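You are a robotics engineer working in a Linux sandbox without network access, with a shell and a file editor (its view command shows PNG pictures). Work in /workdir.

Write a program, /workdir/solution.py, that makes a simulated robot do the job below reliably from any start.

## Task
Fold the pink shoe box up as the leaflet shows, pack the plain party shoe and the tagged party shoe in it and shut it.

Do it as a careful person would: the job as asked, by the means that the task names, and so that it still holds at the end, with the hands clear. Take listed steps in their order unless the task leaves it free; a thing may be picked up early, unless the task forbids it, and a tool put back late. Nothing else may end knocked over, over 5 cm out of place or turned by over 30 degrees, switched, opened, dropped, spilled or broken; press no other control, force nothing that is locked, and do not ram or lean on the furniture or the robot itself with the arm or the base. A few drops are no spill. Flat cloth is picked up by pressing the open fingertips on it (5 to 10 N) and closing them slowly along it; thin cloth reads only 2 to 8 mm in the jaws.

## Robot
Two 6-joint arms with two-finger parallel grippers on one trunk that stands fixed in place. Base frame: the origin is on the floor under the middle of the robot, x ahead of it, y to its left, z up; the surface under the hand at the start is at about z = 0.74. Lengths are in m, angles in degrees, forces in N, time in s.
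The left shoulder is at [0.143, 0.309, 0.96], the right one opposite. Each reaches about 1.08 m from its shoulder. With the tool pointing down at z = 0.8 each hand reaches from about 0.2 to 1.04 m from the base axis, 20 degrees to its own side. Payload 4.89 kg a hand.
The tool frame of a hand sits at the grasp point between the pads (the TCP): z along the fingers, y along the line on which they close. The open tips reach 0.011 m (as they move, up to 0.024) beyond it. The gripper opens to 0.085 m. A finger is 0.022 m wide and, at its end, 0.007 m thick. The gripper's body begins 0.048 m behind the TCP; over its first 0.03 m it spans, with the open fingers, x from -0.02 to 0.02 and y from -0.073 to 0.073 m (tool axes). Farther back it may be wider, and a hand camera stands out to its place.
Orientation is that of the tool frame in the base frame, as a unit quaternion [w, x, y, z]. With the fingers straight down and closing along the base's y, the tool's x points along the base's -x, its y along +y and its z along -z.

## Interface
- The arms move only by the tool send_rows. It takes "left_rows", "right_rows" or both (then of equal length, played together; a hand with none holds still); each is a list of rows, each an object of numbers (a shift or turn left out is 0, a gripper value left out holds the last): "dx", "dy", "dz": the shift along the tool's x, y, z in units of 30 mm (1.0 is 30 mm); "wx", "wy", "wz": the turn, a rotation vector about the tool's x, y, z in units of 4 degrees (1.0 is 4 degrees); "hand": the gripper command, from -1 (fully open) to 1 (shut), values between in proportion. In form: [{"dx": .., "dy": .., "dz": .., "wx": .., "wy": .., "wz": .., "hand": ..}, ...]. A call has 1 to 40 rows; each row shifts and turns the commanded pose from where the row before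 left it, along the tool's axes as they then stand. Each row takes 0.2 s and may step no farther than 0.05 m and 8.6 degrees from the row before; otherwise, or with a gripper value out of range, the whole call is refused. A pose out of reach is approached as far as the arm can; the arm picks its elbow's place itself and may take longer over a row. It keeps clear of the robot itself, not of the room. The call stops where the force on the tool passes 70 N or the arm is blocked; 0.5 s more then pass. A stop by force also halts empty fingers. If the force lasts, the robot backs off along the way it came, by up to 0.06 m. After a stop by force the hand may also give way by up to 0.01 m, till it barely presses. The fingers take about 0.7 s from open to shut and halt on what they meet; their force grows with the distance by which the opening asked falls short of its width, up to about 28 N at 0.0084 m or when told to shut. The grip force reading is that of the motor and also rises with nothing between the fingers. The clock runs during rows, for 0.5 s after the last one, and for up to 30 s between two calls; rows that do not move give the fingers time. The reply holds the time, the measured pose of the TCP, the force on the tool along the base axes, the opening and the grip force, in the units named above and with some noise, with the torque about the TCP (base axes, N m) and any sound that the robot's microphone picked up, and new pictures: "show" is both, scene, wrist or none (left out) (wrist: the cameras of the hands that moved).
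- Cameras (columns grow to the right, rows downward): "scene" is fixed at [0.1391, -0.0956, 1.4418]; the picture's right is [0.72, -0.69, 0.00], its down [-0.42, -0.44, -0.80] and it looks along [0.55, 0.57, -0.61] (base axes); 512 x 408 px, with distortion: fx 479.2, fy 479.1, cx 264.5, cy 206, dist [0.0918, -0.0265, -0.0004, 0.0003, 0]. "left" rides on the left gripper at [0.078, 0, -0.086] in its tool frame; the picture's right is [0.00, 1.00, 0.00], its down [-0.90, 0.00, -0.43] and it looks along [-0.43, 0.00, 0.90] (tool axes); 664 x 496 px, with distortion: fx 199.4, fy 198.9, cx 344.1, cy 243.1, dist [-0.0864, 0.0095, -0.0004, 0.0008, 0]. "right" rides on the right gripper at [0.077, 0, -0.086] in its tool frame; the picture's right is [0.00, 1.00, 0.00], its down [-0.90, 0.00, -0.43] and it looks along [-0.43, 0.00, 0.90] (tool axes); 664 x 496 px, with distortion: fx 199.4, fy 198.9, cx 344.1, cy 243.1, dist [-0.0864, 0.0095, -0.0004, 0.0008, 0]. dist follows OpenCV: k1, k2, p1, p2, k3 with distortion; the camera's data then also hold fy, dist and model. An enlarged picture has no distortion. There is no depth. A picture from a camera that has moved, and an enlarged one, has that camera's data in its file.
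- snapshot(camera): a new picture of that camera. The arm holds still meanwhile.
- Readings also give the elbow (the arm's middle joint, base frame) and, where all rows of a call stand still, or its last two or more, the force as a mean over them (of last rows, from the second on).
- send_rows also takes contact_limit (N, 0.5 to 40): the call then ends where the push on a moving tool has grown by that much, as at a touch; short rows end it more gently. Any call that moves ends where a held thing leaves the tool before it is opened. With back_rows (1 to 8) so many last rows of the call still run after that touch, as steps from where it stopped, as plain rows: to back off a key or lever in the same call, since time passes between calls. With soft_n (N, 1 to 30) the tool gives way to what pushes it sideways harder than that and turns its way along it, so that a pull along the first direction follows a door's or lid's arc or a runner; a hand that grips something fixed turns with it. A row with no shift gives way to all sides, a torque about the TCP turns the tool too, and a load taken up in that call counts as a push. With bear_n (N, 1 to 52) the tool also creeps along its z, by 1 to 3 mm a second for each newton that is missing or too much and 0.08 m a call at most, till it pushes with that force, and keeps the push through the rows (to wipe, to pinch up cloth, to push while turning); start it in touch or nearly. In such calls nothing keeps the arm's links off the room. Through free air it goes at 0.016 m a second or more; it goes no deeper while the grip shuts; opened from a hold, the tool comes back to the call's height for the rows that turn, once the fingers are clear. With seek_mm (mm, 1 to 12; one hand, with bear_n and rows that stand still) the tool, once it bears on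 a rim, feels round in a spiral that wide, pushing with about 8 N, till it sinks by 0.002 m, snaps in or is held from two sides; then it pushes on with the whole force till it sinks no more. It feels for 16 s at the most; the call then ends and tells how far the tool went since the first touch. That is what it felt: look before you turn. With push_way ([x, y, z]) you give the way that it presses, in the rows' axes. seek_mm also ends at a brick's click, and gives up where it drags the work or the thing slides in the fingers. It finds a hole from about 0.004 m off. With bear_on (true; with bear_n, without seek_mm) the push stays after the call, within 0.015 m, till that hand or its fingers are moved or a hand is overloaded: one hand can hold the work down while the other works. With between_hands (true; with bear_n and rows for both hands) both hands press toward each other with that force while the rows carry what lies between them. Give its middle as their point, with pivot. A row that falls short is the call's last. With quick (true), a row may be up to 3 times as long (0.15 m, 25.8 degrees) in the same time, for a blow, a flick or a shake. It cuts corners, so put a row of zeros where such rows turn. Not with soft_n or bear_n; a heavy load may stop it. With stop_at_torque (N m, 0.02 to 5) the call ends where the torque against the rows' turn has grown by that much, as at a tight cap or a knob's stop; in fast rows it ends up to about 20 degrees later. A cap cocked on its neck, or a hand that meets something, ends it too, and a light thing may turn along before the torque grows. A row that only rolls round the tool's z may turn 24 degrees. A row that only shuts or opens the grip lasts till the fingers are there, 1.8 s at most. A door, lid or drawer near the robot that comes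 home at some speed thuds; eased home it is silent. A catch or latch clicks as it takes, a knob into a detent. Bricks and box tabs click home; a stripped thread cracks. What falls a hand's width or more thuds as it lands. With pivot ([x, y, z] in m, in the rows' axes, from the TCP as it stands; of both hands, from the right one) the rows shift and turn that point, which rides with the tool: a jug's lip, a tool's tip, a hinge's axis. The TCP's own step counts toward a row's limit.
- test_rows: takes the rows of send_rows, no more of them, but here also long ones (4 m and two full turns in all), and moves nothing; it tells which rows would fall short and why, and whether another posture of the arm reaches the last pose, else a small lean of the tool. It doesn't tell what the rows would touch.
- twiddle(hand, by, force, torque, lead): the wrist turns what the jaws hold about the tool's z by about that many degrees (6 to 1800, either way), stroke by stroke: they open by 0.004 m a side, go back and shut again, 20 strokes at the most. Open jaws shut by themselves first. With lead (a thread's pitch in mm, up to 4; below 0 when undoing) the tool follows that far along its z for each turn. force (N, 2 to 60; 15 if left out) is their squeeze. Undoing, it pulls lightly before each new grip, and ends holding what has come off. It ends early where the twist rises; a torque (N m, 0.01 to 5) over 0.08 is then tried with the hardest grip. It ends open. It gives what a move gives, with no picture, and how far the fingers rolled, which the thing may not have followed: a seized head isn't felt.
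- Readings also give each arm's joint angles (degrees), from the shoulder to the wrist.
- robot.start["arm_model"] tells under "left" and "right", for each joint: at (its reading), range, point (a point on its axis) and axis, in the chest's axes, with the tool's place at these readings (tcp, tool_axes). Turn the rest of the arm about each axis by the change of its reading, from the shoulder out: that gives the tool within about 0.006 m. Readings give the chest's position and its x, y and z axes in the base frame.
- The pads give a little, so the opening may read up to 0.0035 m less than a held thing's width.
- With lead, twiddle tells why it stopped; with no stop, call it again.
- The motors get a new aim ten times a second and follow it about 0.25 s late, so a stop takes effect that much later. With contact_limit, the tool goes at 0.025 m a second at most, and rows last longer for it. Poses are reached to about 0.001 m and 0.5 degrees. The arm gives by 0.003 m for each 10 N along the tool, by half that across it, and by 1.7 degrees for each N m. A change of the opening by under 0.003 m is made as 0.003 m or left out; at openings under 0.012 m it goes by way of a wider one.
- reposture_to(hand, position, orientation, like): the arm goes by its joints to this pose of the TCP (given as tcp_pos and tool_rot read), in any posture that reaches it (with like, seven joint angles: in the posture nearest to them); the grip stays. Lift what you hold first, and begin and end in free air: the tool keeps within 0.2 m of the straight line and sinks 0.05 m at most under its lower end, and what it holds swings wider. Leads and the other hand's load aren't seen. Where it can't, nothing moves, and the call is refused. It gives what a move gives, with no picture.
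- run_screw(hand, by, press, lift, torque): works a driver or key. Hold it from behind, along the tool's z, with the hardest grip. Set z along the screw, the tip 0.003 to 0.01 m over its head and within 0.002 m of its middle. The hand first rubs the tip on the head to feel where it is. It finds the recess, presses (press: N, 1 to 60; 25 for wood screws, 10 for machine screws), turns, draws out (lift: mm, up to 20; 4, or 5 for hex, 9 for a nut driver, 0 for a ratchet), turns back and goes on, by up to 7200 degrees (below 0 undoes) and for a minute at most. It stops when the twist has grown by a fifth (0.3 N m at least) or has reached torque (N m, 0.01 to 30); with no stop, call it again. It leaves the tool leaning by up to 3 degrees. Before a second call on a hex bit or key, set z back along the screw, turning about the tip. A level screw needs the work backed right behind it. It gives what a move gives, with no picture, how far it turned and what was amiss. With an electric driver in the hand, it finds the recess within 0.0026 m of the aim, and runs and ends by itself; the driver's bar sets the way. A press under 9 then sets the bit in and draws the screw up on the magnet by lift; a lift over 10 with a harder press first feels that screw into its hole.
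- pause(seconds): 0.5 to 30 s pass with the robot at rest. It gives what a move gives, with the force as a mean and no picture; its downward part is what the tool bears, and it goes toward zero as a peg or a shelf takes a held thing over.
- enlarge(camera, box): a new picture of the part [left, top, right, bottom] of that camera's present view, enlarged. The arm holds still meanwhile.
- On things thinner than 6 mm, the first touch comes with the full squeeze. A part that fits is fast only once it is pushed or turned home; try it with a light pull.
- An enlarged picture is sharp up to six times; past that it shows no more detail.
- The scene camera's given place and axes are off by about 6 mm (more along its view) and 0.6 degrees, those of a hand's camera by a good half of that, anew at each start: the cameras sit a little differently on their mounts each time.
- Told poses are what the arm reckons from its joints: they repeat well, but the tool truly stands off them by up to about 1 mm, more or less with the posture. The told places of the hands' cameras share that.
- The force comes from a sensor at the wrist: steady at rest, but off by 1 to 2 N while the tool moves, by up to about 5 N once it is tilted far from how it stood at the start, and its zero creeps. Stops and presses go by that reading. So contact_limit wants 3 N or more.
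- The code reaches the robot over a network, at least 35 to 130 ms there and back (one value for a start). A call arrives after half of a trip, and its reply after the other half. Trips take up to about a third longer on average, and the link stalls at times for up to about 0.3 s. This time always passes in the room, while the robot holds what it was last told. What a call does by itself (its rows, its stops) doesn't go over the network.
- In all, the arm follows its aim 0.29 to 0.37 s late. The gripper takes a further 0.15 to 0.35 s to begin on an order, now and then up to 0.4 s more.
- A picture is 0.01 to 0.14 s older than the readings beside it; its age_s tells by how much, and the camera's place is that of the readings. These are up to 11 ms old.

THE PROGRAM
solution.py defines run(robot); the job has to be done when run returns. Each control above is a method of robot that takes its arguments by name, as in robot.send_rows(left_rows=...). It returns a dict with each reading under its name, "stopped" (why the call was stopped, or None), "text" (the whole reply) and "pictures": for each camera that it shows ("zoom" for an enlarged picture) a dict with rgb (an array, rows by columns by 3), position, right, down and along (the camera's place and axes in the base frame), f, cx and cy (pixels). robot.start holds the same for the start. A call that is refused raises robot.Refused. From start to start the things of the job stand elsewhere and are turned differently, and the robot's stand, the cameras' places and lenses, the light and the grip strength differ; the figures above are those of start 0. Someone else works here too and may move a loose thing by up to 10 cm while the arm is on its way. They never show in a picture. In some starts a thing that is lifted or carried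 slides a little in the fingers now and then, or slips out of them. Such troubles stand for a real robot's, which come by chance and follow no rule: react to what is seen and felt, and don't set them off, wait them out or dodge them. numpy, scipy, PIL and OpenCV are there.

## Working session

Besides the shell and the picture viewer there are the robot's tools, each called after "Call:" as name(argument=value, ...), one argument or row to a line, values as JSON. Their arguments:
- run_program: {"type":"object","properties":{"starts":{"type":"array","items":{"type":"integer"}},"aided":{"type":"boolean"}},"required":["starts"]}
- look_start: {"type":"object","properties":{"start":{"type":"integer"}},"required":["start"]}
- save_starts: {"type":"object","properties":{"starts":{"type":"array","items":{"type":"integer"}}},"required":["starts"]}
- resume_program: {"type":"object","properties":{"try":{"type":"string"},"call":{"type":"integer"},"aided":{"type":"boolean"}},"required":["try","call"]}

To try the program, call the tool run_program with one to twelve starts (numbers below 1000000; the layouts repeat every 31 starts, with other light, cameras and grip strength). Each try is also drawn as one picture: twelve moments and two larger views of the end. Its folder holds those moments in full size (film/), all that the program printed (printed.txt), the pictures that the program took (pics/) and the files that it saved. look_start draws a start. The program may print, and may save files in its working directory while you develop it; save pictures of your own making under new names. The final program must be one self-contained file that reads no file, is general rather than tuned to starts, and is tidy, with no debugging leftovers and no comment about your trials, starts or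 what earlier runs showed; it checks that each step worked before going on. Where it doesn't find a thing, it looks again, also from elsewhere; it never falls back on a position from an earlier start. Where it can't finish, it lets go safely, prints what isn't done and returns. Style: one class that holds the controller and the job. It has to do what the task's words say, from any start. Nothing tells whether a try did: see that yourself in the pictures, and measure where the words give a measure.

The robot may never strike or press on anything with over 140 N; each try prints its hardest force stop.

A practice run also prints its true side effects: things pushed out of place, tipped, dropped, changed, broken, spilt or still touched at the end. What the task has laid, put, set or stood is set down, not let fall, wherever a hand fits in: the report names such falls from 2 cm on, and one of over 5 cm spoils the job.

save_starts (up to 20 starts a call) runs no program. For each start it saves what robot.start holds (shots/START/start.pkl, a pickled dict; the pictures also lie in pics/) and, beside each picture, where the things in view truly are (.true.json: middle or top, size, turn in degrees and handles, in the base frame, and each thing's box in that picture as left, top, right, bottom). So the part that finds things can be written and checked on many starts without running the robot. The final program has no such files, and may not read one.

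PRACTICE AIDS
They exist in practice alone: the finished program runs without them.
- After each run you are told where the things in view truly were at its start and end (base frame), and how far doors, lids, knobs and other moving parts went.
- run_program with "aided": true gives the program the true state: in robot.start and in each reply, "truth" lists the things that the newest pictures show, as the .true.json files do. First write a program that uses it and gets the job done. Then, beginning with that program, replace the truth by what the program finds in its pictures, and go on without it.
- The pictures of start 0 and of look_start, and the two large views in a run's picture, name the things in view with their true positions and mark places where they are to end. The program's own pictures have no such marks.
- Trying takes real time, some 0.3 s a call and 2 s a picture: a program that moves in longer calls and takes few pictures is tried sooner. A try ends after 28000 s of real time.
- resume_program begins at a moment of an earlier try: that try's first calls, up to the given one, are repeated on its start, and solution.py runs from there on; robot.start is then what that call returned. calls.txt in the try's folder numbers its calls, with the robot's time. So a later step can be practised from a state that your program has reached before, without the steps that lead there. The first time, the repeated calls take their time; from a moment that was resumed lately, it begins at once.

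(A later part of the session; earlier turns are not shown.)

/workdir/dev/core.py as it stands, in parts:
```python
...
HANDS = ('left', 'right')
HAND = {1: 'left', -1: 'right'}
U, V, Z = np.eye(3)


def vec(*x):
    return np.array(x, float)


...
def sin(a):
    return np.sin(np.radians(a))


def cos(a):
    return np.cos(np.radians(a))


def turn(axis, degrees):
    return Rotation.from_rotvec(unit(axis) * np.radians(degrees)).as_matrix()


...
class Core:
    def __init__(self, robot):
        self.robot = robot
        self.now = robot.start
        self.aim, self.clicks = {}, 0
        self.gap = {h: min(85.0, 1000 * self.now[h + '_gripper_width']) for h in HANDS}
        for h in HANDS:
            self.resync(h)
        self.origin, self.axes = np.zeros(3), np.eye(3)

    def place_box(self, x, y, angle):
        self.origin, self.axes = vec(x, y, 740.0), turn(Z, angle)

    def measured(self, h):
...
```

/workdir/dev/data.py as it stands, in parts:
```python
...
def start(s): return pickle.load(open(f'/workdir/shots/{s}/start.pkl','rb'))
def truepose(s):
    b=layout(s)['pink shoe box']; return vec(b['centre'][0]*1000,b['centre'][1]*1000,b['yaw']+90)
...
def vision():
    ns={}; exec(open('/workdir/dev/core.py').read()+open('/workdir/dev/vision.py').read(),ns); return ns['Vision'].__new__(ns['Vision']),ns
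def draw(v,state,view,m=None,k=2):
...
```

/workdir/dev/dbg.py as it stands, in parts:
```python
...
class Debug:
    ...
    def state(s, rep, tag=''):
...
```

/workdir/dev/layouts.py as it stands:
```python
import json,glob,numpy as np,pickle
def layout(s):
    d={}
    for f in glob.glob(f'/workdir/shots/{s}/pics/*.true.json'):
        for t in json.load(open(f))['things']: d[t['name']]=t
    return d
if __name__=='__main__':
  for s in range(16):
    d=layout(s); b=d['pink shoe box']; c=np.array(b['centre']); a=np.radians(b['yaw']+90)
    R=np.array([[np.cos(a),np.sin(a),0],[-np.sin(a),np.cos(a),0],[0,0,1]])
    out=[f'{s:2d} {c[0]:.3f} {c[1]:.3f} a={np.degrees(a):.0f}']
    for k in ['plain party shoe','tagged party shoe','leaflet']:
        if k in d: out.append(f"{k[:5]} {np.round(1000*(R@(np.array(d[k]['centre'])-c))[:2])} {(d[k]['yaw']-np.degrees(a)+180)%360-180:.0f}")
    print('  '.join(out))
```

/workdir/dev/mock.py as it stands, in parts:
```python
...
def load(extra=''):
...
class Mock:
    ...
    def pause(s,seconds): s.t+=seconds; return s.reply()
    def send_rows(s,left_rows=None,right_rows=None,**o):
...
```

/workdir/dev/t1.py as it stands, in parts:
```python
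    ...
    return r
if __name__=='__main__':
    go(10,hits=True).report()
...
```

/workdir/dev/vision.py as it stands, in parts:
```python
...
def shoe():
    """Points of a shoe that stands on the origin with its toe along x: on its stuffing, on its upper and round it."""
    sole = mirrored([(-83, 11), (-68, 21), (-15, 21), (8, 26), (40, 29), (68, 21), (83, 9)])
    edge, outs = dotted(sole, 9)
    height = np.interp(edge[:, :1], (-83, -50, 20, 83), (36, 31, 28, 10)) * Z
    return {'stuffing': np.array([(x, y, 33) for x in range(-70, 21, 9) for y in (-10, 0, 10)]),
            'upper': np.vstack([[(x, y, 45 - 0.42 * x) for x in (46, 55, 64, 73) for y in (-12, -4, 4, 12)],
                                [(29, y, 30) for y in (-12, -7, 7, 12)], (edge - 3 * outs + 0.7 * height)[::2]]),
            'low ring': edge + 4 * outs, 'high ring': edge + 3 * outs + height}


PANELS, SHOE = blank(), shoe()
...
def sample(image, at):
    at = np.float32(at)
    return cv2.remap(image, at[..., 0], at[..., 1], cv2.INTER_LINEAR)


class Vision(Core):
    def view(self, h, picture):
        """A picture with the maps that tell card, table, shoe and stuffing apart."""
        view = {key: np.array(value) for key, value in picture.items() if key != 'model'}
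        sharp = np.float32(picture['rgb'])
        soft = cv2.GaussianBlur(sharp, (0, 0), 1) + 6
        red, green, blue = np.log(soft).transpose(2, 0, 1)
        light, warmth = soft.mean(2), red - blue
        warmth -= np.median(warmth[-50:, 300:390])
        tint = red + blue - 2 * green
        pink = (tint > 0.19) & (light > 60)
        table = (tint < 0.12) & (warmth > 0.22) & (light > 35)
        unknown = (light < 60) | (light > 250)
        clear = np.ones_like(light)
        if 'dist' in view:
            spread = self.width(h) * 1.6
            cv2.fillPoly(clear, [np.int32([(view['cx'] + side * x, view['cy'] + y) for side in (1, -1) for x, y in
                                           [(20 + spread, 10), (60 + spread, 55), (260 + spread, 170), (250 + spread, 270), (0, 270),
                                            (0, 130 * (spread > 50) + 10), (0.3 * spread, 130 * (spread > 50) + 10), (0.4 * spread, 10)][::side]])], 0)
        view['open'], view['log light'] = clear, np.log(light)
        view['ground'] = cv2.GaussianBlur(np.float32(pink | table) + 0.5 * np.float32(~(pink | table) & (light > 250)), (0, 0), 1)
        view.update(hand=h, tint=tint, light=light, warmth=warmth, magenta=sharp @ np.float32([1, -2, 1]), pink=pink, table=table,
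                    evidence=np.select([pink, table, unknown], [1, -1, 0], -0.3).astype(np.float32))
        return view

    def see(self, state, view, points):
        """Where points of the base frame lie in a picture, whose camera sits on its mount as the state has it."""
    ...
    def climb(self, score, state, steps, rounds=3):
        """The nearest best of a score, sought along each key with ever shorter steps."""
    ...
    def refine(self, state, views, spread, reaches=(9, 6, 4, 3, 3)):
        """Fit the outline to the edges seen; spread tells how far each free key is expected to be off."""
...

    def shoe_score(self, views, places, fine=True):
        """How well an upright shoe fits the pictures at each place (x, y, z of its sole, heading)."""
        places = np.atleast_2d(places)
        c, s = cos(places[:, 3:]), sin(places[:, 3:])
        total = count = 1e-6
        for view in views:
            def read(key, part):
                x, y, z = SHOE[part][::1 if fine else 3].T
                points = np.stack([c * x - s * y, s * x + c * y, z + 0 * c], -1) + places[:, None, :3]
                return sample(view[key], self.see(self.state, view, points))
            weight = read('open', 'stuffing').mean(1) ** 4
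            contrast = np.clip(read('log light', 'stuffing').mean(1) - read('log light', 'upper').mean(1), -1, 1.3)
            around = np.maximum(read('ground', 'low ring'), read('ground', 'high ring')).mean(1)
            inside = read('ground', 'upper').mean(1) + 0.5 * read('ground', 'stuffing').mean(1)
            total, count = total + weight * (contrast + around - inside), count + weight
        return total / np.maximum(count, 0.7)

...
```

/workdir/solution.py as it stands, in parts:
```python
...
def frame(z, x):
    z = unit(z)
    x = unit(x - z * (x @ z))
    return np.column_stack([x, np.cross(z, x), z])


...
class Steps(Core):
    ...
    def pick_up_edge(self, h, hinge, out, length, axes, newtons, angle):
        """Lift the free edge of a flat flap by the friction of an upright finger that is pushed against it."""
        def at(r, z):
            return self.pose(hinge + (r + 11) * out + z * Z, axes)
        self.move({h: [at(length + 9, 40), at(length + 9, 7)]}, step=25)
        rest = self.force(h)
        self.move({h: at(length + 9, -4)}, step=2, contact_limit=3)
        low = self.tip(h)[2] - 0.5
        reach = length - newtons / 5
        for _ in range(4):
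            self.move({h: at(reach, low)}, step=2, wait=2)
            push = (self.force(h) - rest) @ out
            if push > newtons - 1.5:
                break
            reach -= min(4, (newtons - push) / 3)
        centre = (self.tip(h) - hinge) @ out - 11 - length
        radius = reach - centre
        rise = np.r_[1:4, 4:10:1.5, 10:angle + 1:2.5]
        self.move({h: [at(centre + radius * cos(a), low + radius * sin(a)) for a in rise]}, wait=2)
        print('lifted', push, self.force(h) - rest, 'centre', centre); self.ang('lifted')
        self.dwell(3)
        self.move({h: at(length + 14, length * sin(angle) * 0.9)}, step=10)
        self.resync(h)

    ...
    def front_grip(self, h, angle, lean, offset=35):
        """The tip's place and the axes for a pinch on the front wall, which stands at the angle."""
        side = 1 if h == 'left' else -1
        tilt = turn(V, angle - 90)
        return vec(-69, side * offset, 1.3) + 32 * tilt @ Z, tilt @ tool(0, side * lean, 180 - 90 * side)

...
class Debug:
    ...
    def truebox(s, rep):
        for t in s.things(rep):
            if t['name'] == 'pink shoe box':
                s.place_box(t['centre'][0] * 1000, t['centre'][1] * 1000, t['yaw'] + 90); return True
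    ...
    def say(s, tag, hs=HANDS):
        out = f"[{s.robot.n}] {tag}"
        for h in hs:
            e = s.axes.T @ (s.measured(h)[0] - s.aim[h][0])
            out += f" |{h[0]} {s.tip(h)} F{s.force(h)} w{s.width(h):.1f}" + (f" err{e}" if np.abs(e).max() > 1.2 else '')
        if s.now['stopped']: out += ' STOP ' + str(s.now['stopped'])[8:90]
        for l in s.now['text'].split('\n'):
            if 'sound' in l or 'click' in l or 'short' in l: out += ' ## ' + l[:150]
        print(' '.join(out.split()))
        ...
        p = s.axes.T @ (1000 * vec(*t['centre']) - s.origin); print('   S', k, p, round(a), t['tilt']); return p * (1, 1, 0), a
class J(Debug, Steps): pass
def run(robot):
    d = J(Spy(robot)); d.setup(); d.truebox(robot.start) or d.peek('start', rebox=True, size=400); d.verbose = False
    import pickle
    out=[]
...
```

View /workdir/pics/w.png

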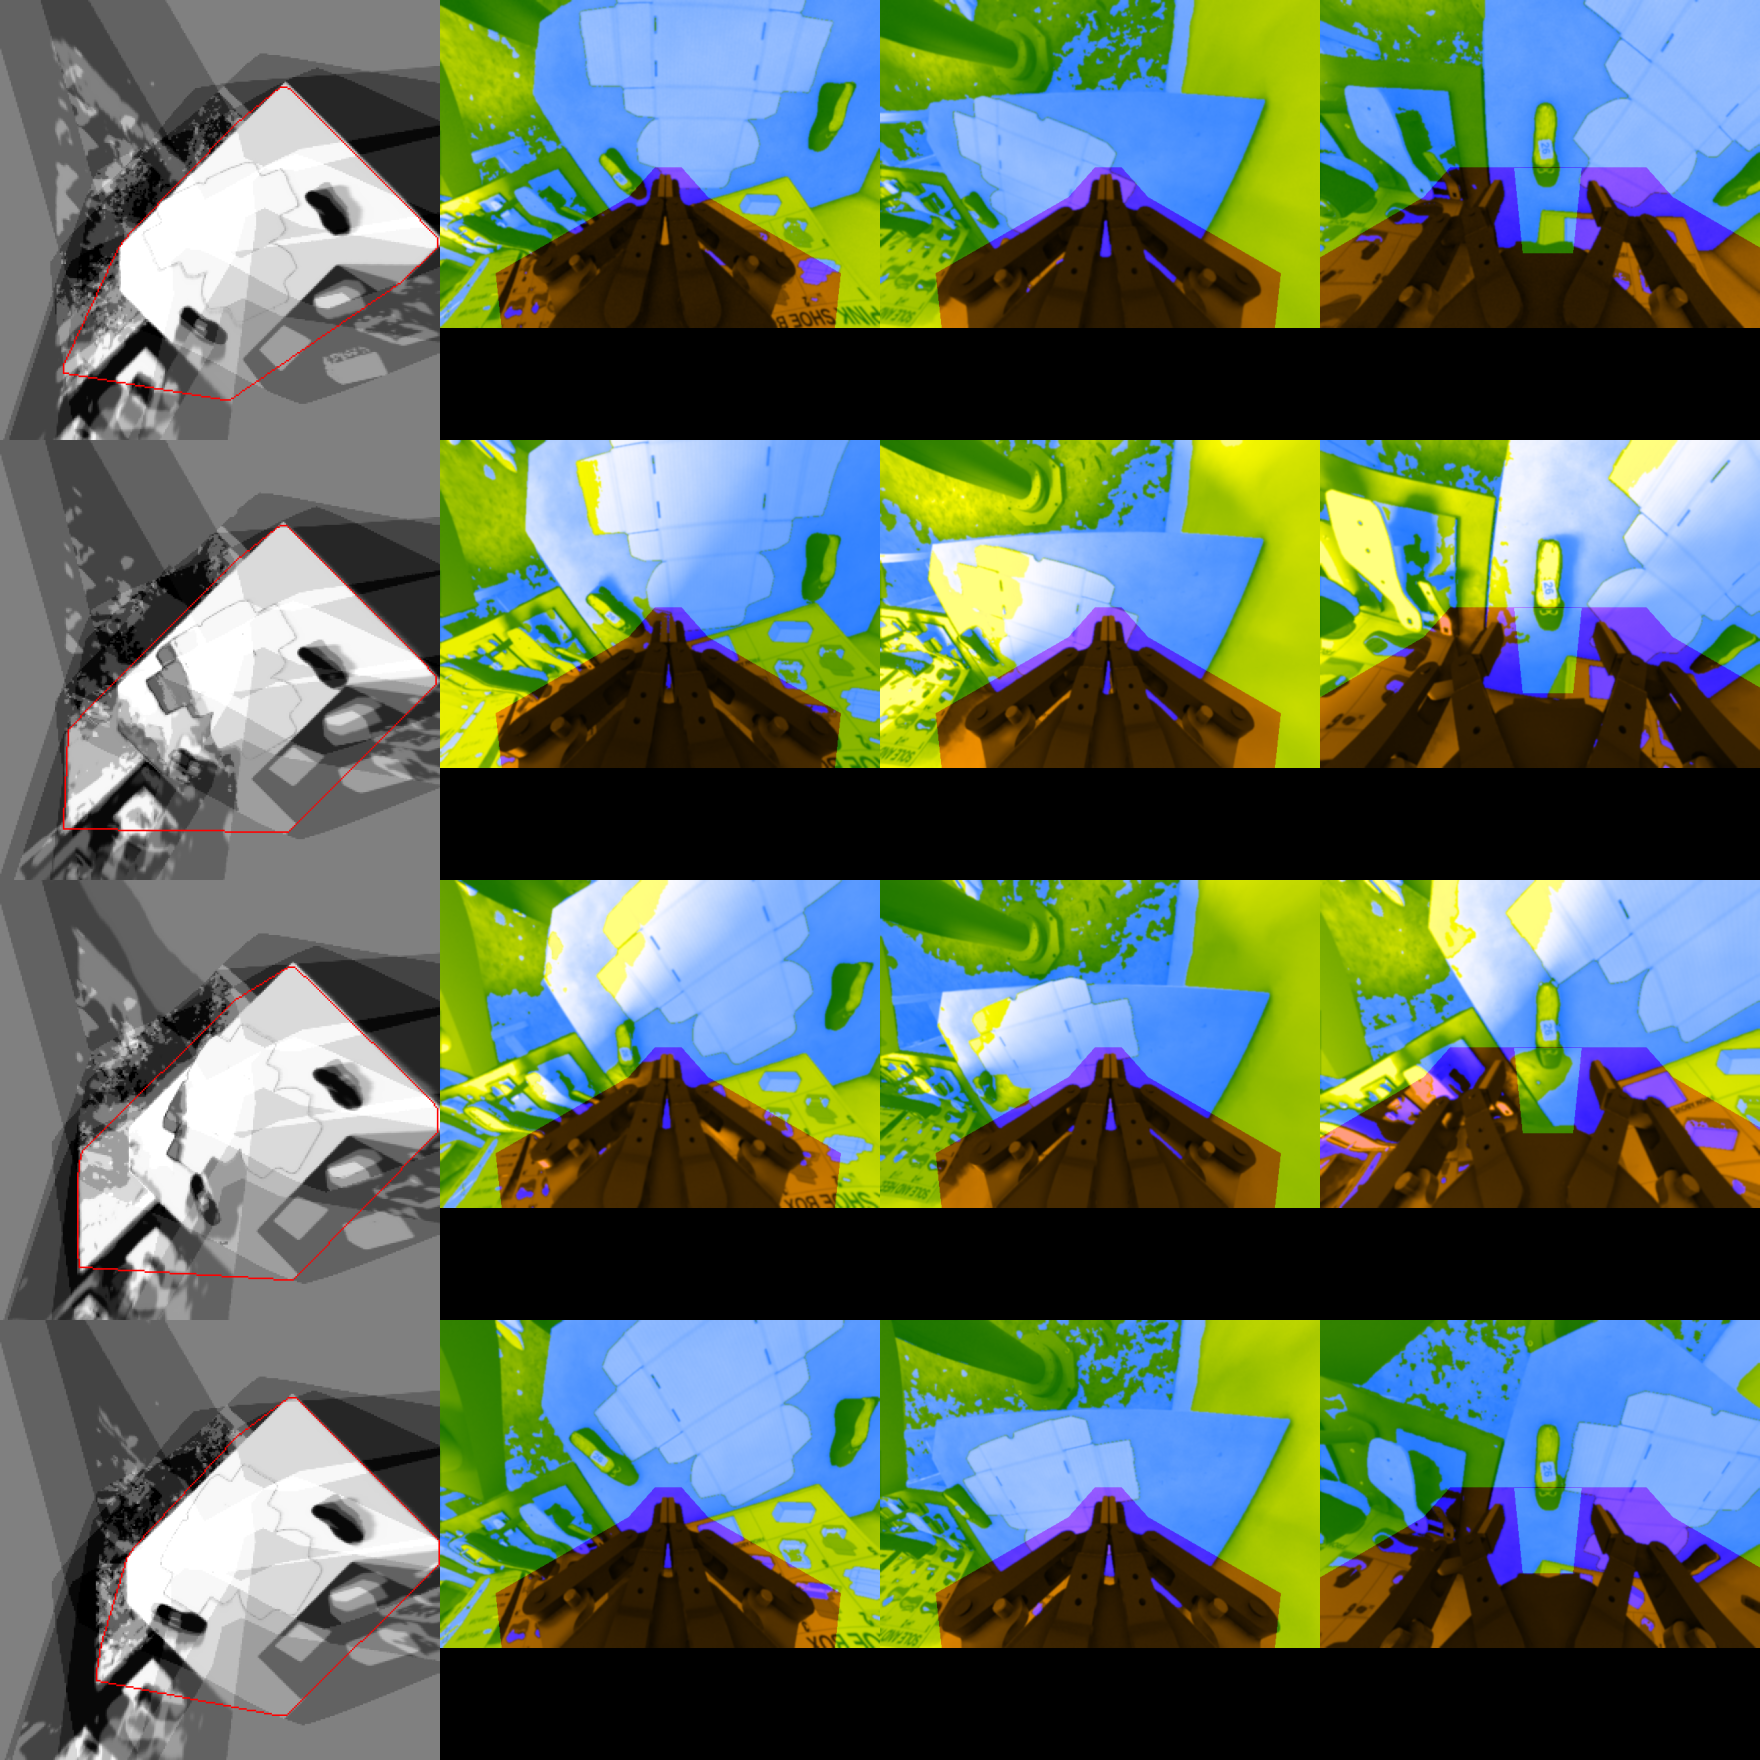

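```bash
cd /workdir; python3 - <<'EOF'
s=open('dev/vision.py').read()
a=s.index("    def shoe_score")
s=s[:a]+'''    def shoe_score(self, views, places, stride=1):
        """How well an upright shoe fits the pictures at each place (x, y, z of its sole, heading)."""
        places = np.atleast_2d(places)
        c, s = cos(places[:, 3:]), sin(places[:, 3:])
        total = count = 0
        for view in views:
            means, weight = {}, 1
            for part, points in SHOE.items():
                x, y, z = points[::stride].T
                at = self.see(self.state, view, np.stack([c * x - s * y, s * x + c * y, z + 0 * c], -1) + places[:, None, :3])
                seen = sample(view['open'], at)[..., None] + 1e-4
                means[part] = (sample(view['maps'], at) * seen).sum(1).T / seen.sum((1, 2))
                weight = np.minimum(weight, np.clip(2.5 * seen.mean((1, 2)) - 1, 0, 1))
            contrast = np.clip(means['stuffing'][0] - means['upper'][0], -1, 1.1)
            around = means['low ring'][1] + means['high ring'][1]
            inside = 1.2 * means['upper'][1] + means['stuffing'][1]
            total, count = total + weight * (contrast + 0.7 * around - inside), count + weight
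        return total / np.maximum(count, 0.7)

    def find_shoe(self, views, spots, headings=range(0, 360, 20)):
        """The score and the place of the best fit of a shoe, searched from the spots that its sole may stand on."""
        places = np.array([[*spot, heading] for spot in spots for heading in headings], float)
        scores = np.concatenate([self.shoe_score(views, part, 3) for part in np.array_split(places, len(places) // 5000 + 1)])
        steps = np.array([[x, y, 0, a] for x in (-1, 0, 1) for y in (-1, 0, 1) for a in (-0.8, 0, 0.8)])
        found = []
        for place in places[np.argsort(scores)[-12:]]:
            for size in (8, 8, 4, 4, 4, 2, 2, 1, 1):
                scores = self.shoe_score(views, place + size * steps)
                place = place + size * steps[scores.argmax()]
            found.append((scores.max(), place))
        return max(found, key=lambda pair: pair[0])

    def survey(self, views):
        """Find the table's edges, and for each spot of the table how far the next thing on it is."""
        way = np.arange(-700, 700, 5.0)
        grid = np.dstack([*np.meshgrid(way, way), np.zeros((len(way),) * 2)])
        votes = sum(sample(view['open'] * (view['maps'][..., 1] - 0.5), self.see(self.state, view, grid + self.origin))
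                    for view in views)

        def inside(edges, margin=0):
            u, v, _ = np.moveaxis(grid @ turn(Z, edges['angle']), -1, 0)
            return np.clip(np.minimum(np.minimum(u - edges['front'], edges['back'] - u),
                                      np.minimum(v - edges['right'], edges['left'] - v)) / 5 + 0.5 - margin, 0, 1)
        edges = dict(angle=self.state['angle'], front=-120, back=300, left=300, right=-300)
        for _ in range(2):
            _, edges = self.climb(lambda trial: (inside(trial) * votes).sum(), edges, {**dict.fromkeys(edges, 32), 'angle': 6}, 4)
        things = cv2.morphologyEx(np.uint8(votes * inside(edges, 4) < -0.3), cv2.MORPH_OPEN, np.ones((4, 4)))
        self.table = dict(edges, origin=self.origin, axes=turn(Z, edges['angle']),
                          room=5 * cv2.distanceTransform(1 - things, cv2.DIST_L2, 3))
        self.dbg = votes
'''
s=s.replace('''        view['open'], view['log light'] = clear, np.log(light)
        view['ground'] = cv2.GaussianBlur(np.float32(pink | table) + 0.5 * np.float32(~(pink | table) & (light > 250)), (0, 0), 1)
''','''        ground = np.select([pink | table, light > 250], [1, 0.5], 0).astype(np.float32)
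        view['open'], view['maps'] = clear, np.dstack([np.log(light), cv2.GaussianBlur(ground, (0, 0), 1)])
''')
s=s.replace("for x in range(-70, 21, 9) for y in (-10, 0, 10)]","for x in (-72, -63, -54, -45, -36, -28, 14, 20) for y in (-10, -3, 3, 10)]")
s=s.replace("        clear = np.ones_like(light)\n","        clear = np.pad(np.ones_like(light)[3:-3, 3:-3], 3)\n")
open('dev/vision.py','w').write(s)
c=open('dev/core.py').read()
c=c.replace('''        self.origin, self.axes = np.zeros(3), np.eye(3)

    def place_box(self, x, y, angle):
        self.origin, self.axes = vec(x, y, 740.0), turn(Z, angle)
''','''        self.state, self.loose, self.holder, self.table = dict(x=0.0, y=0.0, angle=0.0), set(), None, None

    @property
    def origin(self):
        return vec(self.state['x'], self.state['y'], TABLE)

    @property
    def axes(self):
        return turn(Z, self.state['angle'])
''').replace("U, V, Z = np.eye(3)\n","U, V, Z = np.eye(3)\nTABLE = 740.0\n")
open('dev/core.py','w').write(c)
EOF
cat > dev/v3.py <<'EOF'
from data import *
import time
v,ns=vision(); ims=[]; np.set_printoptions(precision=1)
for s in (5,13,15,4):
    o=pickle.load(open(f'/workdir/runs/048_start{s}/views.pkl','rb')); t=truepose(s); views=[]
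    for i,x in enumerate(o):
        v.now={h+'_gripper_width':0 if i<6 else .08 for h in HANDS}; views.append(v.view(x['h'],x['pic']))
    spread={**dict(x=30,y=30,angle=10),**{(h,i):(2,2,5,.3,.3,.3)[i] for h in HANDS for i in range(6)}}
    v.state=v.refine(dict(zip(ns['PLACE'],t)),views[:6],spread); t0=time.time()
    v.survey(views[:6]); votes=v.dbg; T=v.table; print(s,{k:T[k] for k in ('angle','front','back','left','right')},time.time()-t0)
    im=cv2.cvtColor(np.uint8(np.clip(128+60*votes,0,255)),cv2.COLOR_GRAY2BGR); im[T['room']<1]=(255,0,0)
    hull=np.array([[T[a],T[b],0] for a,b in(('front','left'),('back','left'),('back','right'),('front','right'))])@T['axes'].T
    cv2.polylines(im,[np.int32((hull[:,:2]+700)/5)],True,(0,0,255),1); ims.append(im[::-1].copy())
    for k,side in (('plain',1),('tagged',-1)):
        sh=layout(s)[k+' party shoe']; tr=vec(*1000*vec(*sh['centre'][:2]),740,sh['yaw'])
        spots=[v.origin+T['axes']@vec(x,y,0) for x in np.arange(T['front'],450,16) for y in np.arange(T['right'],T['left'],16) if side*y>0]
        for ids in ((0,1,2,3),(4,5),(6 if side>0 else 7,)):
            t0=time.time(); sc,p=v.find_shoe([views[i] for i in ids],spots); e=p-tr; e[3]=(e[3]+180)%360-180; e[:3]=turn(Z,tr[3]).T@e[:3]
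            sc2,p2=v.find_shoe([views[i] for i in ids],[q for q in spots if np.linalg.norm(q-tr[:3])>110])
            print('  ',k,ids,f'{sc:.2f}',e[[0,1,3]],f'{time.time()-t0:.1f}s', 'true score',v.shoe_score([views[i] for i in ids],tr),f'other {sc2:.2f}')
grid(ims,4,440)
EOF
cd dev; python3 v3.py
```

```text
5 {'angle': np.float64(-45.620627894323974), 'front': np.float64(-168.0), 'back': np.float64(504.0), 'left': np.float64(456.0), 'right': np.float64(-392.0)} 0.07691049575805664
   plain (0, 1, 2, 3) 1.44 [ 2.9  2.6 -5.2] 1.2s true score [1.2] other 0.85
   plain (4, 5) 1.20 [ -3.5  -1.4 -15.6] 0.6s true score [0.9] other 0.84
   plain (6,) 1.85 [3.4 2.4 0.4] 0.3s true score [1.7] other 1.05
   tagged (0, 1, 2, 3) 1.88 [ 1.5 -1.2  2. ] 1.1s true score [1.8] other 0.89
   tagged (4, 5) 1.06 [-3.5  2.7 18.8] 0.5s true score [0.8] other 1.03
   tagged (7,) 2.07 [ 2.3 -0.6  1.2] 0.3s true score [2.] other 1.26
13 {'angle': np.float64(-45.82506593100791), 'front': np.float64(-176.0), 'back': np.float64(456.0), 'left': np.float64(452.0), 'right': np.float64(-332.0)} 0.09222078323364258
   plain (0, 1, 2, 3) 1.43 [ 2.7 -0.2 -6. ] 1.2s true score [1.2] other 1.10
   plain (4, 5) 1.11 [ -13.7   -7.6 -177.2] 0.6s true score [0.5] other 0.80
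   plain (6,) 1.76 [ 2.5  1.8 -1.2] 0.3s true score [1.6] other 1.05
   tagged (0, 1, 2, 3) 1.46 [0.5 2.5 2. ] 1.0s true score [1.4] other 0.85
   tagged (4, 5) 1.22 [-56.3   1.1  10. ] 0.5s true score [0.7] other 1.01
   tagged (7,) 1.84 [ 2.9  0.4 -0.4] 0.3s true score [1.8] other 0.95
15 {'angle': np.float64(-45.14781549048284), 'front': np.float64(-152.0), 'back': np.float64(496.0), 'left': np.float64(476.0), 'right': np.float64(-372.0)} 0.0803060531616211
   plain (0, 1, 2, 3) 1.35 [-1.1 -0.  -4.2] 1.1s true score [1.3] other 0.85
   plain (4, 5) 1.09 [-4.8  1.5 -9. ] 0.6s true score [0.8] other 0.80
   plain (6,) 1.76 [ 2.4 -0.9 -1. ] 0.3s true score [1.7] other 0.81
   tagged (0, 1, 2, 3) 1.47 [-0.7  0.2  1.6] 1.0s true score [1.4] other 1.17
   tagged (4, 5) 1.32 [-105.4   88.8  -76.8] 0.5s true score [0.4] other 1.32
   tagged (7,) 1.64 [-1.2  0.8  1.6] 0.3s true score [1.6] other 0.77
4 {'angle': np.float64(-45.10194409348131), 'front': np.float64(-172.0), 'back': np.float64(468.0), 'left': np.float64(488.0), 'right': np.float64(-356.0)} 0.08300566673278809
   plain (0, 1, 2, 3) 1.36 [ 2.5  1.4 -5.2] 1.2s true score [1.2] other 1.01
   plain (4, 5) 1.10 [ -18.8  -10.2 -179.6] 0.6s true score [0.8] other 0.83
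   plain (6,) 1.84 [ 2.7  2.9 -0.4] 0.3s true score [1.7] other 1.07
   tagged (0, 1, 2, 3) 1.56 [-1.8 -0.5  3.2] 1.1s true score [1.4] other 0.82
   tagged (4, 5) 1.27 [-5.   6.1 17.6] 0.5s true score [0.9] other 0.88
   tagged (7,) 1.89 [1.4 0.5 1.6] 0.3s true score [1.8] other 0.74
```

View /workdir/pics/w.png

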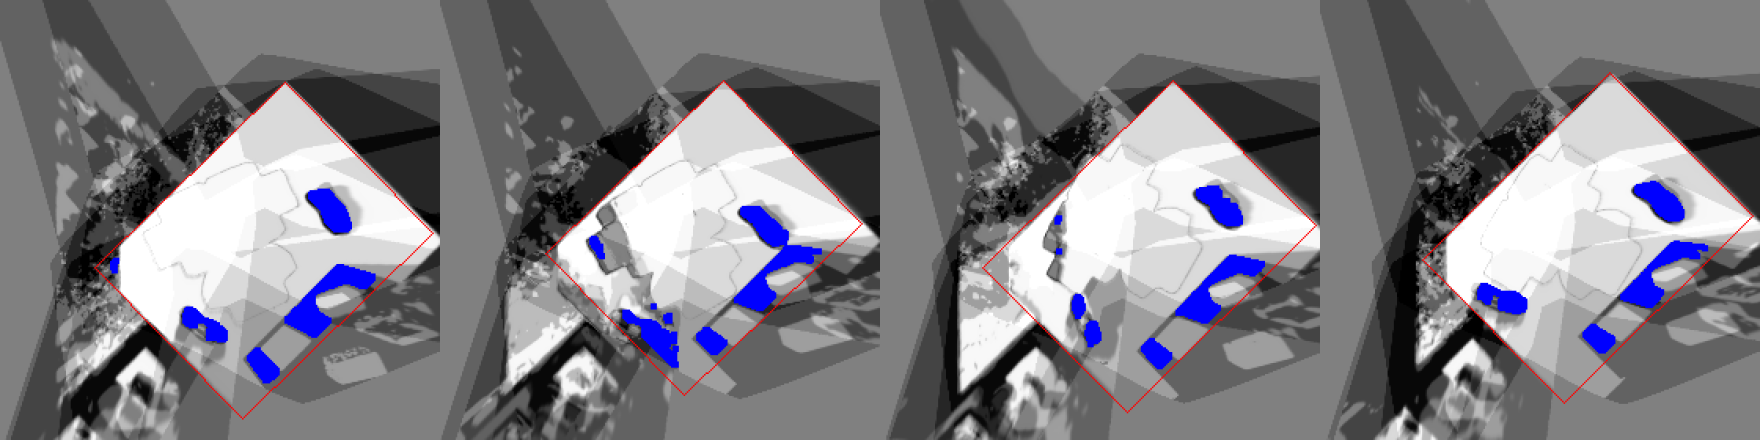

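```bash
cd /workdir; cat > dev/core.py <<'EOF'
"""Folds the shoe box from its flat blank, packs both shoes and shuts it.

Lengths are in mm, angles in degrees. The box frame has u from the front wall toward the lid, v to the left and z up
from the table; a side is 1 for left and -1 for right.
"""
import re

import cv2
import numpy as np
from scipy.spatial.transform import Rotation

HAND = {1: 'left', -1: 'right'}
HANDS = tuple(HAND.values())
U, V, Z = np.eye(3)
TABLE = 740.0
PLACE = ('x', 'y', 'angle')


def vec(*x):
    return np.array(x, float)


def unit(v):
    return np.asarray(v, float) / np.linalg.norm(v)


def sin(a):
    return np.sin(np.radians(a))


def cos(a):
    return np.cos(np.radians(a))


def wrap(a):
    return (a + 180) % 360 - 180


def turn(axis, degrees):
    return cv2.Rodrigues(unit(axis) * np.radians(degrees))[0]


def tool(lean_u=0.0, lean_v=0.0, camera=180.0):
    """Axes of a tool that points down, its back end leaning toward +u and +v, its camera toward an azimuth."""
    axes = turn(Z, camera) @ np.diag([1, -1, -1])
    lean = np.hypot(lean_u, lean_v)
    return turn(vec(-lean_v, lean_u, 0), lean) @ axes if lean else axes


def swing(first, last, count):
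    """Orientations from one to another on which the camera never faces ahead, where the wrist has its stop."""
    ends = []
    for axes in (first, last):
        across = np.cross(-Z, axes[:, 2])
        lean = across * np.arctan2(np.linalg.norm(across), -axes[2, 2]) / max(np.linalg.norm(across), 1e-9)
        x = Rotation.from_rotvec(-lean).apply(axes[:, 0])
        ends.append([*lean, np.arctan2(x[1], x[0]) % (2 * np.pi)])
    way = np.linspace(*ends, count + 1)
    return Rotation.from_rotvec(way[:, :3]) * Rotation.from_rotvec(way[:, 3:] * Z) * Rotation.from_rotvec(np.pi * U)


def finger_reach(gap):
    """How far the fingertips reach beyond the TCP at an opening."""
    return np.sqrt(57.5 ** 2 - (gap / 2 - 5.7) ** 2) - 33.3


#CLASS
class Core:
    def __init__(self, robot):
        self.robot = robot
        self.now = robot.start
        self.aim, self.clicks = {}, 0
        self.gap = {h: min(85.0, self.width(h)) for h in HANDS}
        for h in HANDS:
            self.resync(h)
        self.state = dict.fromkeys(PLACE + tuple(PANELS), 0.0)
        self.loose, self.busy = set(), set()
        self.table, self.shoes = {}, {}

    # Moving the hands

    @property
    def origin(self):
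        return vec(self.state['x'], self.state['y'], TABLE)

    @property
    def axes(self):
        return turn(Z, self.state['angle'])

    def measured(self, h):
        w, x, y, z = self.now[h + '_tool_rot']
        return 1000 * np.array(self.now[h + '_tcp_pos']), Rotation.from_quat([x, y, z, w]).as_matrix()

    def resync(self, h):
        self.aim[h] = self.measured(h)

    def width(self, h):
        return 1000 * self.now[h + '_gripper_width']

    def tip(self, h):
        p, axes = self.measured(h)
        return self.axes.T @ (p + axes[:, 2] * finger_reach(self.width(h)) - self.origin)

    def force(self, h):
        return self.axes.T @ np.array(self.now[h + '_force'])

    def pose(self, tip, axes, gap=0.0):
        """The TCP pose that puts the point between the fingertips at a place in the box frame."""
        axes = self.axes @ axes
        return self.origin + self.axes @ np.asarray(tip, float) - axes[:, 2] * finger_reach(gap), axes, gap

    def rows(self, paths, step, spin):
        """The rows for each hand, and for each row the number of the pose that it heads for."""
        at = {h: self.aim[h] + (self.gap[h],) for h in paths}
        rows, heads = {h: [] for h in paths}, []
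        for i, goal in enumerate(dict(zip(paths, poses)) for poses in zip(*paths.values())):
            count = max(1, *(int(np.ceil(np.linalg.norm(goal[h][0] - at[h][0]) / step - 1e-6)) for h in paths))
            while True:
                turns = {h: swing(at[h][1], goal[h][1], count) for h in paths}
                largest = max(np.degrees((r[:-1].inv() * r[1:]).magnitude().max()) for r in turns.values())
                if largest <= spin:
                    break
                count = int(np.ceil(count * largest / spin))
            for h, r in turns.items():
                shifts = r[:-1].inv().apply((goal[h][0] - at[h][0]) / count / 30)
                twists = (r[:-1].inv() * r[1:]).as_rotvec(degrees=True) / 4
                hands = np.clip(1 - 2 * np.linspace(at[h][2], goal[h][2], count + 1)[1:] / 85, -1, 1)
                rows[h] += [dict(zip(('dx', 'dy', 'dz', 'wx', 'wy', 'wz', 'hand'), values))
                            for values in np.column_stack([shifts, twists, hands]).tolist()]
            at = goal
            heads += [i] * count
        return rows, heads

    def move(self, paths, step=30.0, spin=8.0, wait=0, retries=4, **options):
        """Play a pose or a list of poses for each hand; False where the robot stopped early.

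        Card that slides between the fingers makes the robot stop as if a load had slipped out, and the move goes on.
        """
        paths = {h: p if isinstance(p, list) else [p] for h, p in paths.items()}
        count = max(map(len, paths.values()))
        paths = {h: p + p[-1:] * (count - len(p)) for h, p in paths.items()}
        rows, heads = self.rows(paths, step, spin)
        for h, p in paths.items():
            rows[h] += [{}] * wait
            self.aim[h], self.gap[h] = p[-1][:2], p[-1][2]
        for i in range(0, len(heads) + wait, 40):
            self.now = self.robot.send_rows(**{h + '_rows': r[i:i + 40] for h, r in rows.items()}, **options)
            self.clicks += self.now['text'].count('click')
            stop = self.now['stopped'] or ''
            if stop or 'out of reach' in self.now['text']:
                row = re.search(r'row (\d+)', stop)
                head = heads[min(i + int(row.group(1)) - 1, len(heads) - 1)] if row else 0
                for h, p in paths.items():
                    self.resync(h)
                    self.gap[h] = p[head][2]
                if retries and 'left the tool' in stop:
                    return self.move({h: p[head:] for h, p in paths.items()}, step, spin, wait, retries - 1, **options)
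                return False
        return True

    def grip(self, h, gap, wait=2):
        self.move({h: self.aim[h] + (gap,)}, wait=wait)

    def shift(self, h, by, **options):
        """Shift a hand that may be pressing on something, and take its aim anew in free air."""
        self.move({h: (self.aim[h][0] + self.axes @ by, self.aim[h][1], self.gap[h])}, **options)
        self.resync(h)
        self.busy.discard(h)

    def dwell(self, seconds):
        self.now = self.robot.pause(seconds=seconds)

    def bear(self, h, newtons, seconds, stay=False):
        """Push straight down with a force."""
        for _ in range(4):
            self.now = self.robot.send_rows(**{h + '_rows': [{}] * round(5 * seconds)}, bear_n=newtons, bear_on=stay,
                                            push_way=(self.aim[h][1].T @ -Z).tolist())
            self.clicks += self.now['text'].count('click')
            self.resync(h)
            if 'left the tool' not in (self.now['stopped'] or ''):
                break

    def press(self, h, tip, axes, newtons):
        """Set the fingertips on a flat part of the card and leave them pressing there."""
        self.move({h: self.pose(tip + 30 * Z, axes)}, step=25, wait=1)
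        self.resync(h)
        self.move({h: self.pose(tip + 8 * Z, axes)}, step=25)
        self.bear(h, newtons, 1.6, stay=True)
        self.busy.add(h)

    def park(self, *sides):
        """Take hands up to where their cameras overlook the box."""
        self.move({HAND[s]: self.pose((-10 - 25 * s, 170 * s, 275), tool(-18 - 4 * s)) for s in sides}, wait=2)
        for s in sides:
            self.resync(HAND[s])
            self.busy.discard(HAND[s])
EOF
cat > dev/vision.py <<'EOF'
#TOP
def mirrored(half):
    return half + [(u, -v) for u, v in half[::-1]]


def dotted(outline, spacing):
    """Points along a polygon, its corners among them, and the way out of it at each."""
    corners = np.array([(u, v, 0.0) for u, v in outline])
    points, outs, winding = [], [], np.cross(corners, np.roll(corners, -1, 0)).sum(0)
    for a, b in zip(corners, np.roll(corners, -1, 0)):
        count = max(1, round(np.linalg.norm(b - a) / spacing))
        points += [*np.linspace(a, b, count, endpoint=False)]
        outs += [unit(np.cross(b - a, winding))] * count
    return np.array(points), np.array(outs)


def blank():
    """For each panel of the flat blank: its parent, a point of its crease, the way out from there, its outline."""
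    panels = {
        'base': (None, (0, 0), U, mirrored([(-69, 108.3), (69, 108.3)])),
        'front': ('base', (-69, 0), -U, mirrored([(-123, 5), (-132, 11), (-132, 105), (-69, 105)])),
        'back': ('base', (69, 0), U, mirrored([(69, 105), (132, 105)])),
        'lid': ('back', (132, 0), U, mirrored([(132, 97), (266.7, 97)])),
        'tuck': ('lid', (266.7, 0), U, mirrored([(266.7, 92), (304, 92), (317.5, 85.5), (323, 72)]))}
    ear = [(71, 105), (71, 165), (75, 169), (113.5, 169), (126.5, 145), (130, 105)]
    wing = [(134.5, 97), (139, 111), (149.5, 124.5), (166, 137.5), (190, 150), (240, 150), (259.5, 97)]
    inner = [(66.3, 178.2), (63.2, 238), (50, 238), (48, 240.8), (24, 240.8), (22, 238)]
    for side, h in HAND.items():
        for name, parent, crease, outline in (
                ('front ear', 'front', 105, [(-u, v) for u, v in ear]),
                ('back ear', 'back', 105, ear),
                ('wing', 'lid', 97, wing),
                ('outer', 'base', 108.3, [(-70.5, 108.3), (-70.5, 171.5), (70.5, 171.5), (70.5, 108.3)]),
                ('top', h + ' outer', 171.5, [(-67, 171.5), (-67, 178.2), (67, 178.2), (67, 171.5)]),
                ('inner', h + ' top', 178.2, inner + [(-u, v) for u, v in inner[::-1]])):
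            panels[f'{h} {name}'] = parent, (0, side * crease), side * V, [(u, side * v) for u, v in outline]
    return panels


def shoe():
    """Points of a shoe that stands on the origin with its toe along x: on its stuffing, on its upper and round it."""
    edge, outs = dotted(mirrored([(-82, 11), (-67, 21), (-13, 21), (10, 26), (42, 29), (70, 21), (85, 9)]), 9)
    height = np.interp(edge[:, :1], (-83, -50, 20, 83), (36, 31, 28, 10)) * Z
    toe = [(x, y, 45 - 0.42 * x) for x in (48, 57, 66, 75) for y in (-12, -4, 4, 12)]
    return {'stuffing': np.array([(x, y, 33) for x in (-70, -61, -52, -43, -34, -27, 15, 22) for y in (-10, -3, 3, 10)]),
            'upper': np.vstack([toe, [(31, y, 30) for y in (-12, -7, 7, 12)], (edge - 3 * outs + 0.7 * height)[::2]]),
            'ring': np.vstack([edge + 4 * outs, edge + 3 * outs + height])}


def sample(image, at):
    at = np.float32(at)
    return cv2.remap(image, at[..., 0], at[..., 1], cv2.INTER_LINEAR)


def climb(score, state, steps, rounds=3):
    """The nearest best of a score, sought along each key with ever shorter steps."""
    best = score(state)
    for scale in 0.5 ** np.arange(rounds):
        for _ in range(15):
            before = best
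            for key, step in steps.items():
                for way in (step, -step):
                    trial = {**state, key: state[key] + way * scale}
                    value = score(trial)
                    if value > best:
                        best, state = value, trial
                        break
            if best == before:
                break
    return state


PANELS, SHOE = blank(), shoe()
EDGES = {name: dotted(panel[3], 5) for name, panel in PANELS.items()}
STARTS = np.cumsum([len(points) for points, _ in EDGES.values()])[:-1]


#CLASS
class Vision(Core):
    # Seeing

    def view(self, h, picture):
        """A hand camera's picture with the maps that tell card, table, shoe and gripper apart."""
        view = {key: np.array(value) for key, value in picture.items() if key != 'model'}
        sharp = np.float32(picture['rgb'])
        soft = cv2.GaussianBlur(sharp, (0, 0), 1) + 6
        red, green, blue = np.log(soft).transpose(2, 0, 1)
        light, tint, warmth = soft.mean(2), red + blue - 2 * green, red - blue
        warmth -= np.median(warmth[-50:, 300:390])
        pink, glare = (tint > 0.19) & (light > 55), soft.max(2) > 257
        table = (tint < 0.12) & (warmth > 0.22) & (light > 35)
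        clear, spread = np.pad(np.ones_like(light)[3:-3, 3:-3], 3), 1.6 * self.width(h)
        slot = 10 + 130 * (spread > 50)
        finger = vec((20 + spread, 10), (60 + spread, 55), (260 + spread, 170), (250 + spread, 270), (0, 270), (0, slot),
                     (0.3 * spread, slot), (0.4 * spread, 10))
        for side in HAND:
            cv2.fillPoly(clear, [np.int32(finger * (side, 1) + (view['cx'], view['cy']))], 0)
        ground = cv2.GaussianBlur(np.float32(np.dstack([pink | table | glare, (pink | table) & ~glare])), (0, 0), 1)
        evidence = np.select([pink, table, glare | (light < 55)], [1, -1, 0], -0.3)
        return dict(view, hand=h, tint=tint, light=light, magenta=sharp @ np.float32([1, -2, 1]), clear=clear,
                    fair=clear * ~glare, evidence=np.float32(evidence * clear), maps=np.dstack([np.log(light), ground]))

    def snap(self, h):
        self.now = self.robot.snapshot(camera=h)
        return self.view(h, self.now['pictures'][h])

    def see(self, state, view, points):
        """Where points of the base frame lie in a picture, whose camera sits on its mount as the state has it."""
        mount = vec(*(state.get((view['hand'], i), 0) for i in range(6)))
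        axes = np.column_stack([view['right'], view['down'], view['along']])
        local = ((points - 1000 * view['position']) @ axes - mount[:3]) @ cv2.Rodrigues(np.radians(mount[3:]))[0]
        x, y = np.moveaxis(np.clip(local[..., :2] / np.maximum(local[..., 2:], 1), -4, 4), -1, 0)
        k1, k2, p1, p2, k3 = view['dist']
        r2 = x * x + y * y
        g = 1 + r2 * (k1 + r2 * (k2 + r2 * k3))
        x, y = x * g + 2 * p1 * x * y + p2 * (r2 + 2 * x * x), y * g + p1 * (r2 + 2 * y * y) + 2 * p2 * x * y
        return np.stack([view['f'] * x + view['cx'], view['fy'] * y + view['cy']], -1)

    def shape(self, state):
        """The points along the edges of all panels, with the panel's normal and the way out at each."""
        frames = {None: (turn(Z, state['angle']), vec(state['x'], state['y'], TABLE + 1.3))}
        parts = []
        for name, (parent, crease, out, _) in PANELS.items():
            axes, origin = frames[parent]
            folded = axes @ turn(vec(out[1], -out[0], 0), state[name])
            frames[name] = axes, origin = folded, origin + (axes - folded)[:, :2] @ crease
            points, outs = EDGES[name]
            parts.append([points @ axes.T + origin, np.tile(axes[:, 2], (len(points), 1)), outs @ axes.T])
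        return np.concatenate(parts, 1)

    def faces(self, state, view, points, normals):
        """The pixels of the points, taken on that face of the card which looks toward the camera."""
        side = np.sign(((1000 * view['position'] - points) * normals).sum(1, keepdims=True))
        return self.see(state, view, points + 1.3 * side * normals)

    def silhouette(self, view, pixels):
        mask = np.zeros(view['light'].shape, np.uint8)
        for outline in np.split(np.int32(np.round(8 * pixels)), STARTS):
            cv2.fillPoly(mask, [outline], 1, shift=3)
        return mask

    def overlap(self, state, views):
        points, normals, _ = self.shape(state)
        masks = [self.silhouette(view, self.faces(state, view, points, normals)) for view in views]
        return sum(cv2.mean(view['evidence'], mask)[0] * cv2.countNonZero(mask) for view, mask in zip(views, masks))

    def match(self, state, view, reach):
        """The outline points where the card is seen to end, the pixels and normals there, and how many should be seen."""
        points, normals, outs = self.shape(state)
        pixels, ahead, beyond = (self.faces(state, view, points + step, normals) for step in (0, np.cross(normals, outs), outs))
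        across = (ahead - pixels)[:, ::-1] * (1, -1)
        across *= np.sign(((beyond - pixels) * across).sum(1, keepdims=True)) / (np.linalg.norm(across, axis=1, keepdims=True) + 1e-9)
        near = pixels[:, None] + vec(-2.5, 2.5, 4)[:, None] * across[:, None]
        due = (sample(self.silhouette(view, pixels), near) == (1, 0, 0)).all(1) & (sample(view['fair'], near)[:, 0] > 0.9)
        offsets = np.arange(-reach - 3, reach + 3.1, 0.5)
        magenta, tint, light = (sample(view[key], pixels[:, None] + offsets[:, None] * across[:, None])
                                for key in ('magenta', 'tint', 'light'))
        fall = (magenta[:, 4:-8] + magenta[:, 5:-7] - magenta[:, 7:-5] - magenta[:, 8:-4]) / (light[:, :-12] + 1)
        fall *= (tint[:, :-12] > 0.14) & (tint[:, 12:] < 0.55 * tint[:, :-12]) & (light[:, :-12] > 45) & (light[:, 12:] > 0)
        offsets = offsets[6:-6]
        peak = offsets[np.argmax(fall * (1 - 0.4 * np.abs(offsets) / reach), 1)]
        weights = np.maximum(fall - 0.5 * fall.max(1, keepdims=True), 0) * (np.abs(offsets - peak[:, None]) < 2)
        found = np.flatnonzero(due & (fall.max(1) > 0.15) & (weights.sum(1) > 0) & (np.abs(peak) < reach))
        offset = weights[found] @ offsets / weights[found].sum(1)
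        return found, pixels[found] + offset[:, None] * across[found], across[found], due.sum()

    def refine(self, state, views, spread):
        """Fit the outline to the edges seen; spread tells how far each free key may be off.

        Returns the state, and for each picture how many outline points lie on an edge and how many should.
        """
        spread = {**spread, **{(view['hand'], 'blur'): 0.5 for view in views}}
        sigma, first = vec(*spread.values()), vec(*(state.get(key, 0) for key in spread))
        x = first.copy()
        for reach in (9, 6, 4, 3, 3):
            matches = [self.match(state, view, reach) for view in views]

            def misfit(x):
                trial = {**state, **dict(zip(spread, x))}
                points, normals, _ = self.shape(trial)
                return [((self.faces(trial, view, points[found], normals[found]) - pixels) * across).sum(1)
                        + trial[view['hand'], 'blur'] for view, (found, pixels, across, _) in zip(views, matches)]
            errors = np.concatenate(misfit(x))
            slopes = np.column_stack([(np.concatenate(misfit(x + step)) - errors) * 20 for step in 0.05 * np.eye(len(x))])
            change = np.zeros(len(x))
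            for _ in range(5):
                weighted = slopes.T / (2 + 2 * ((errors + slopes @ change) / (0.25 * reach)) ** 2)
                change = -np.linalg.solve(weighted @ slopes + np.diag(sigma ** -2), weighted @ errors + (x - first) / sigma ** 2)
            x += change
            state = {**state, **dict(zip(spread, x))}
        return state, np.array([((np.abs(errors) < 1.2).sum(), due) for errors, (*_, due) in zip(misfit(x), matches)])

    def locate(self, views, scans=(), wide=False):
        """The box's state that fits the pictures, with the named panels tried at all angles, or None."""
        def score(state):
            return self.overlap(state, views)
        steps = {} if self.busy else dict(x=16, y=16, angle=6)
        offsets = [(u, v, a) for u in (-70, 0, 70) for v in (-70, 0, 70) for a in (-25, 0, 25)] if wide else [(0, 0, 0)]
        state = max((climb(score, {**self.state, **{key: self.state[key] + d for key, d in zip(PLACE, offset)}}, steps, 2)
                     for offset in offsets), key=score)
        for _ in range(2):
            for name in scans:
                angles = sorted(range(-48, 133, 4), key=lambda a: abs(a - state[name]))
                state = max(({**state, name: a} for a in angles if a >= 0 or 'ear' in name), key=score)
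            state = climb(score, state, {**steps, **dict.fromkeys(self.loose & {'back', 'lid'}, 6)}, 3)
        state, counts = self.refine(state, views, {**dict.fromkeys(steps, 10), **dict.fromkeys(sorted(self.loose), 5)})
        seen, due = counts.sum(0)
        self.note(views, scans, state, counts)
        return state if seen > max(50, 0.45 * due) else None

    def look(self, *scans):
        """Find the box anew; where that fails, look from other places."""
        for nudge in (vec(-40, 0, 40), vec(80, 0, 0), vec(-40, 0, -40), None):
            views = [self.snap(h) for h in HANDS]
            state = self.locate(views, scans) or (not self.busy and self.locate(views, scans, wide=True))
            if state:
                self.state = state
                return views
            if nudge is None:
                raise RuntimeError('the box cannot be made out')
            for h in set(HANDS) - self.busy:
                self.shift(h, nudge, wait=2)

    def shoe_score(self, views, places, stride=1):
        """How well an upright shoe fits the pictures at each place (x, y, z of its sole, heading)."""
        c, s = cos(places[:, 3:]), sin(places[:, 3:])
        total = count = 0
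        for view in views:
            means, weight = [], 1
            for points in SHOE.values():
                x, y, z = points[::stride].T
                at = self.see(self.state, view, np.stack([c * x - s * y, s * x + c * y, z + 0 * c], -1) + places[:, None, :3])
                seen = sample(view['clear'], at)[..., None] + 1e-4
                means.append((sample(view['maps'], at) * seen).sum(1).T / seen.sum((1, 2)))
                weight = np.minimum(weight, np.clip(2.5 * seen.mean((1, 2)) - 1, 0, 1))
            stuffing, upper, ring = means
            fit = np.clip(stuffing[0] - upper[0], -1, 1.1) + 1.4 * ring[1] - 1.2 * upper[1] - stuffing[2]
            total, count = total + weight * fit, count + weight
        return total / np.maximum(count, 0.7)

    def find_shoe(self, views, spots, least, headings=range(0, 360, 20)):
        """The place of the best fit of a shoe, searched from the spots that its sole may stand on, or None."""
        places = np.array([[*spot, heading] for spot in spots for heading in headings], float)
        scores = np.concatenate([self.shoe_score(views, part, 3) for part in np.array_split(places, len(places) // 5000 + 1)])
        steps = np.array([[x, y, 0, a] for x in (-1, 0, 1) for y in (-1, 0, 1) for a in (-0.8, 0, 0.8)])
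        places = places[np.argsort(scores)[-12:]]
        for size in (8, 8, 4, 4, 4, 2, 2, 1, 1):
            trials = places[:, None] + size * steps
            scores = self.shoe_score(views, trials.reshape(-1, 4)).reshape(len(places), -1)
            places = trials[range(len(places)), scores.argmax(1)]
        best = scores.max(1).argmax()
        self.note_shoe(views, scores.max(), places[best])
        return places[best] if scores.max() > least else None

    def survey(self, views):
        """Find the edges of the table, as distances from the blank along the table's own axes."""
        way = np.arange(-700, 700, 5.0)
        grid = np.dstack([*np.meshgrid(way, way), np.zeros((len(way),) * 2)])
        votes = sum(sample(view['fair'] * (view['maps'][..., 2] - 0.5), self.see(self.state, view, grid + self.origin))
                    for view in views)

        def score(edges):
            u, v, _ = np.moveaxis(grid @ turn(Z, edges['angle']), -1, 0)
            depth = np.minimum(np.minimum(u - edges['front'], edges['back'] - u), np.minimum(v - edges['right'], edges['left'] - v))
            return (np.clip(depth / 5 + 0.5, 0, 1) * votes).sum()
        edges = dict(angle=self.state['angle'], front=-120, back=300, left=300, right=-300)
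        for _ in range(2):
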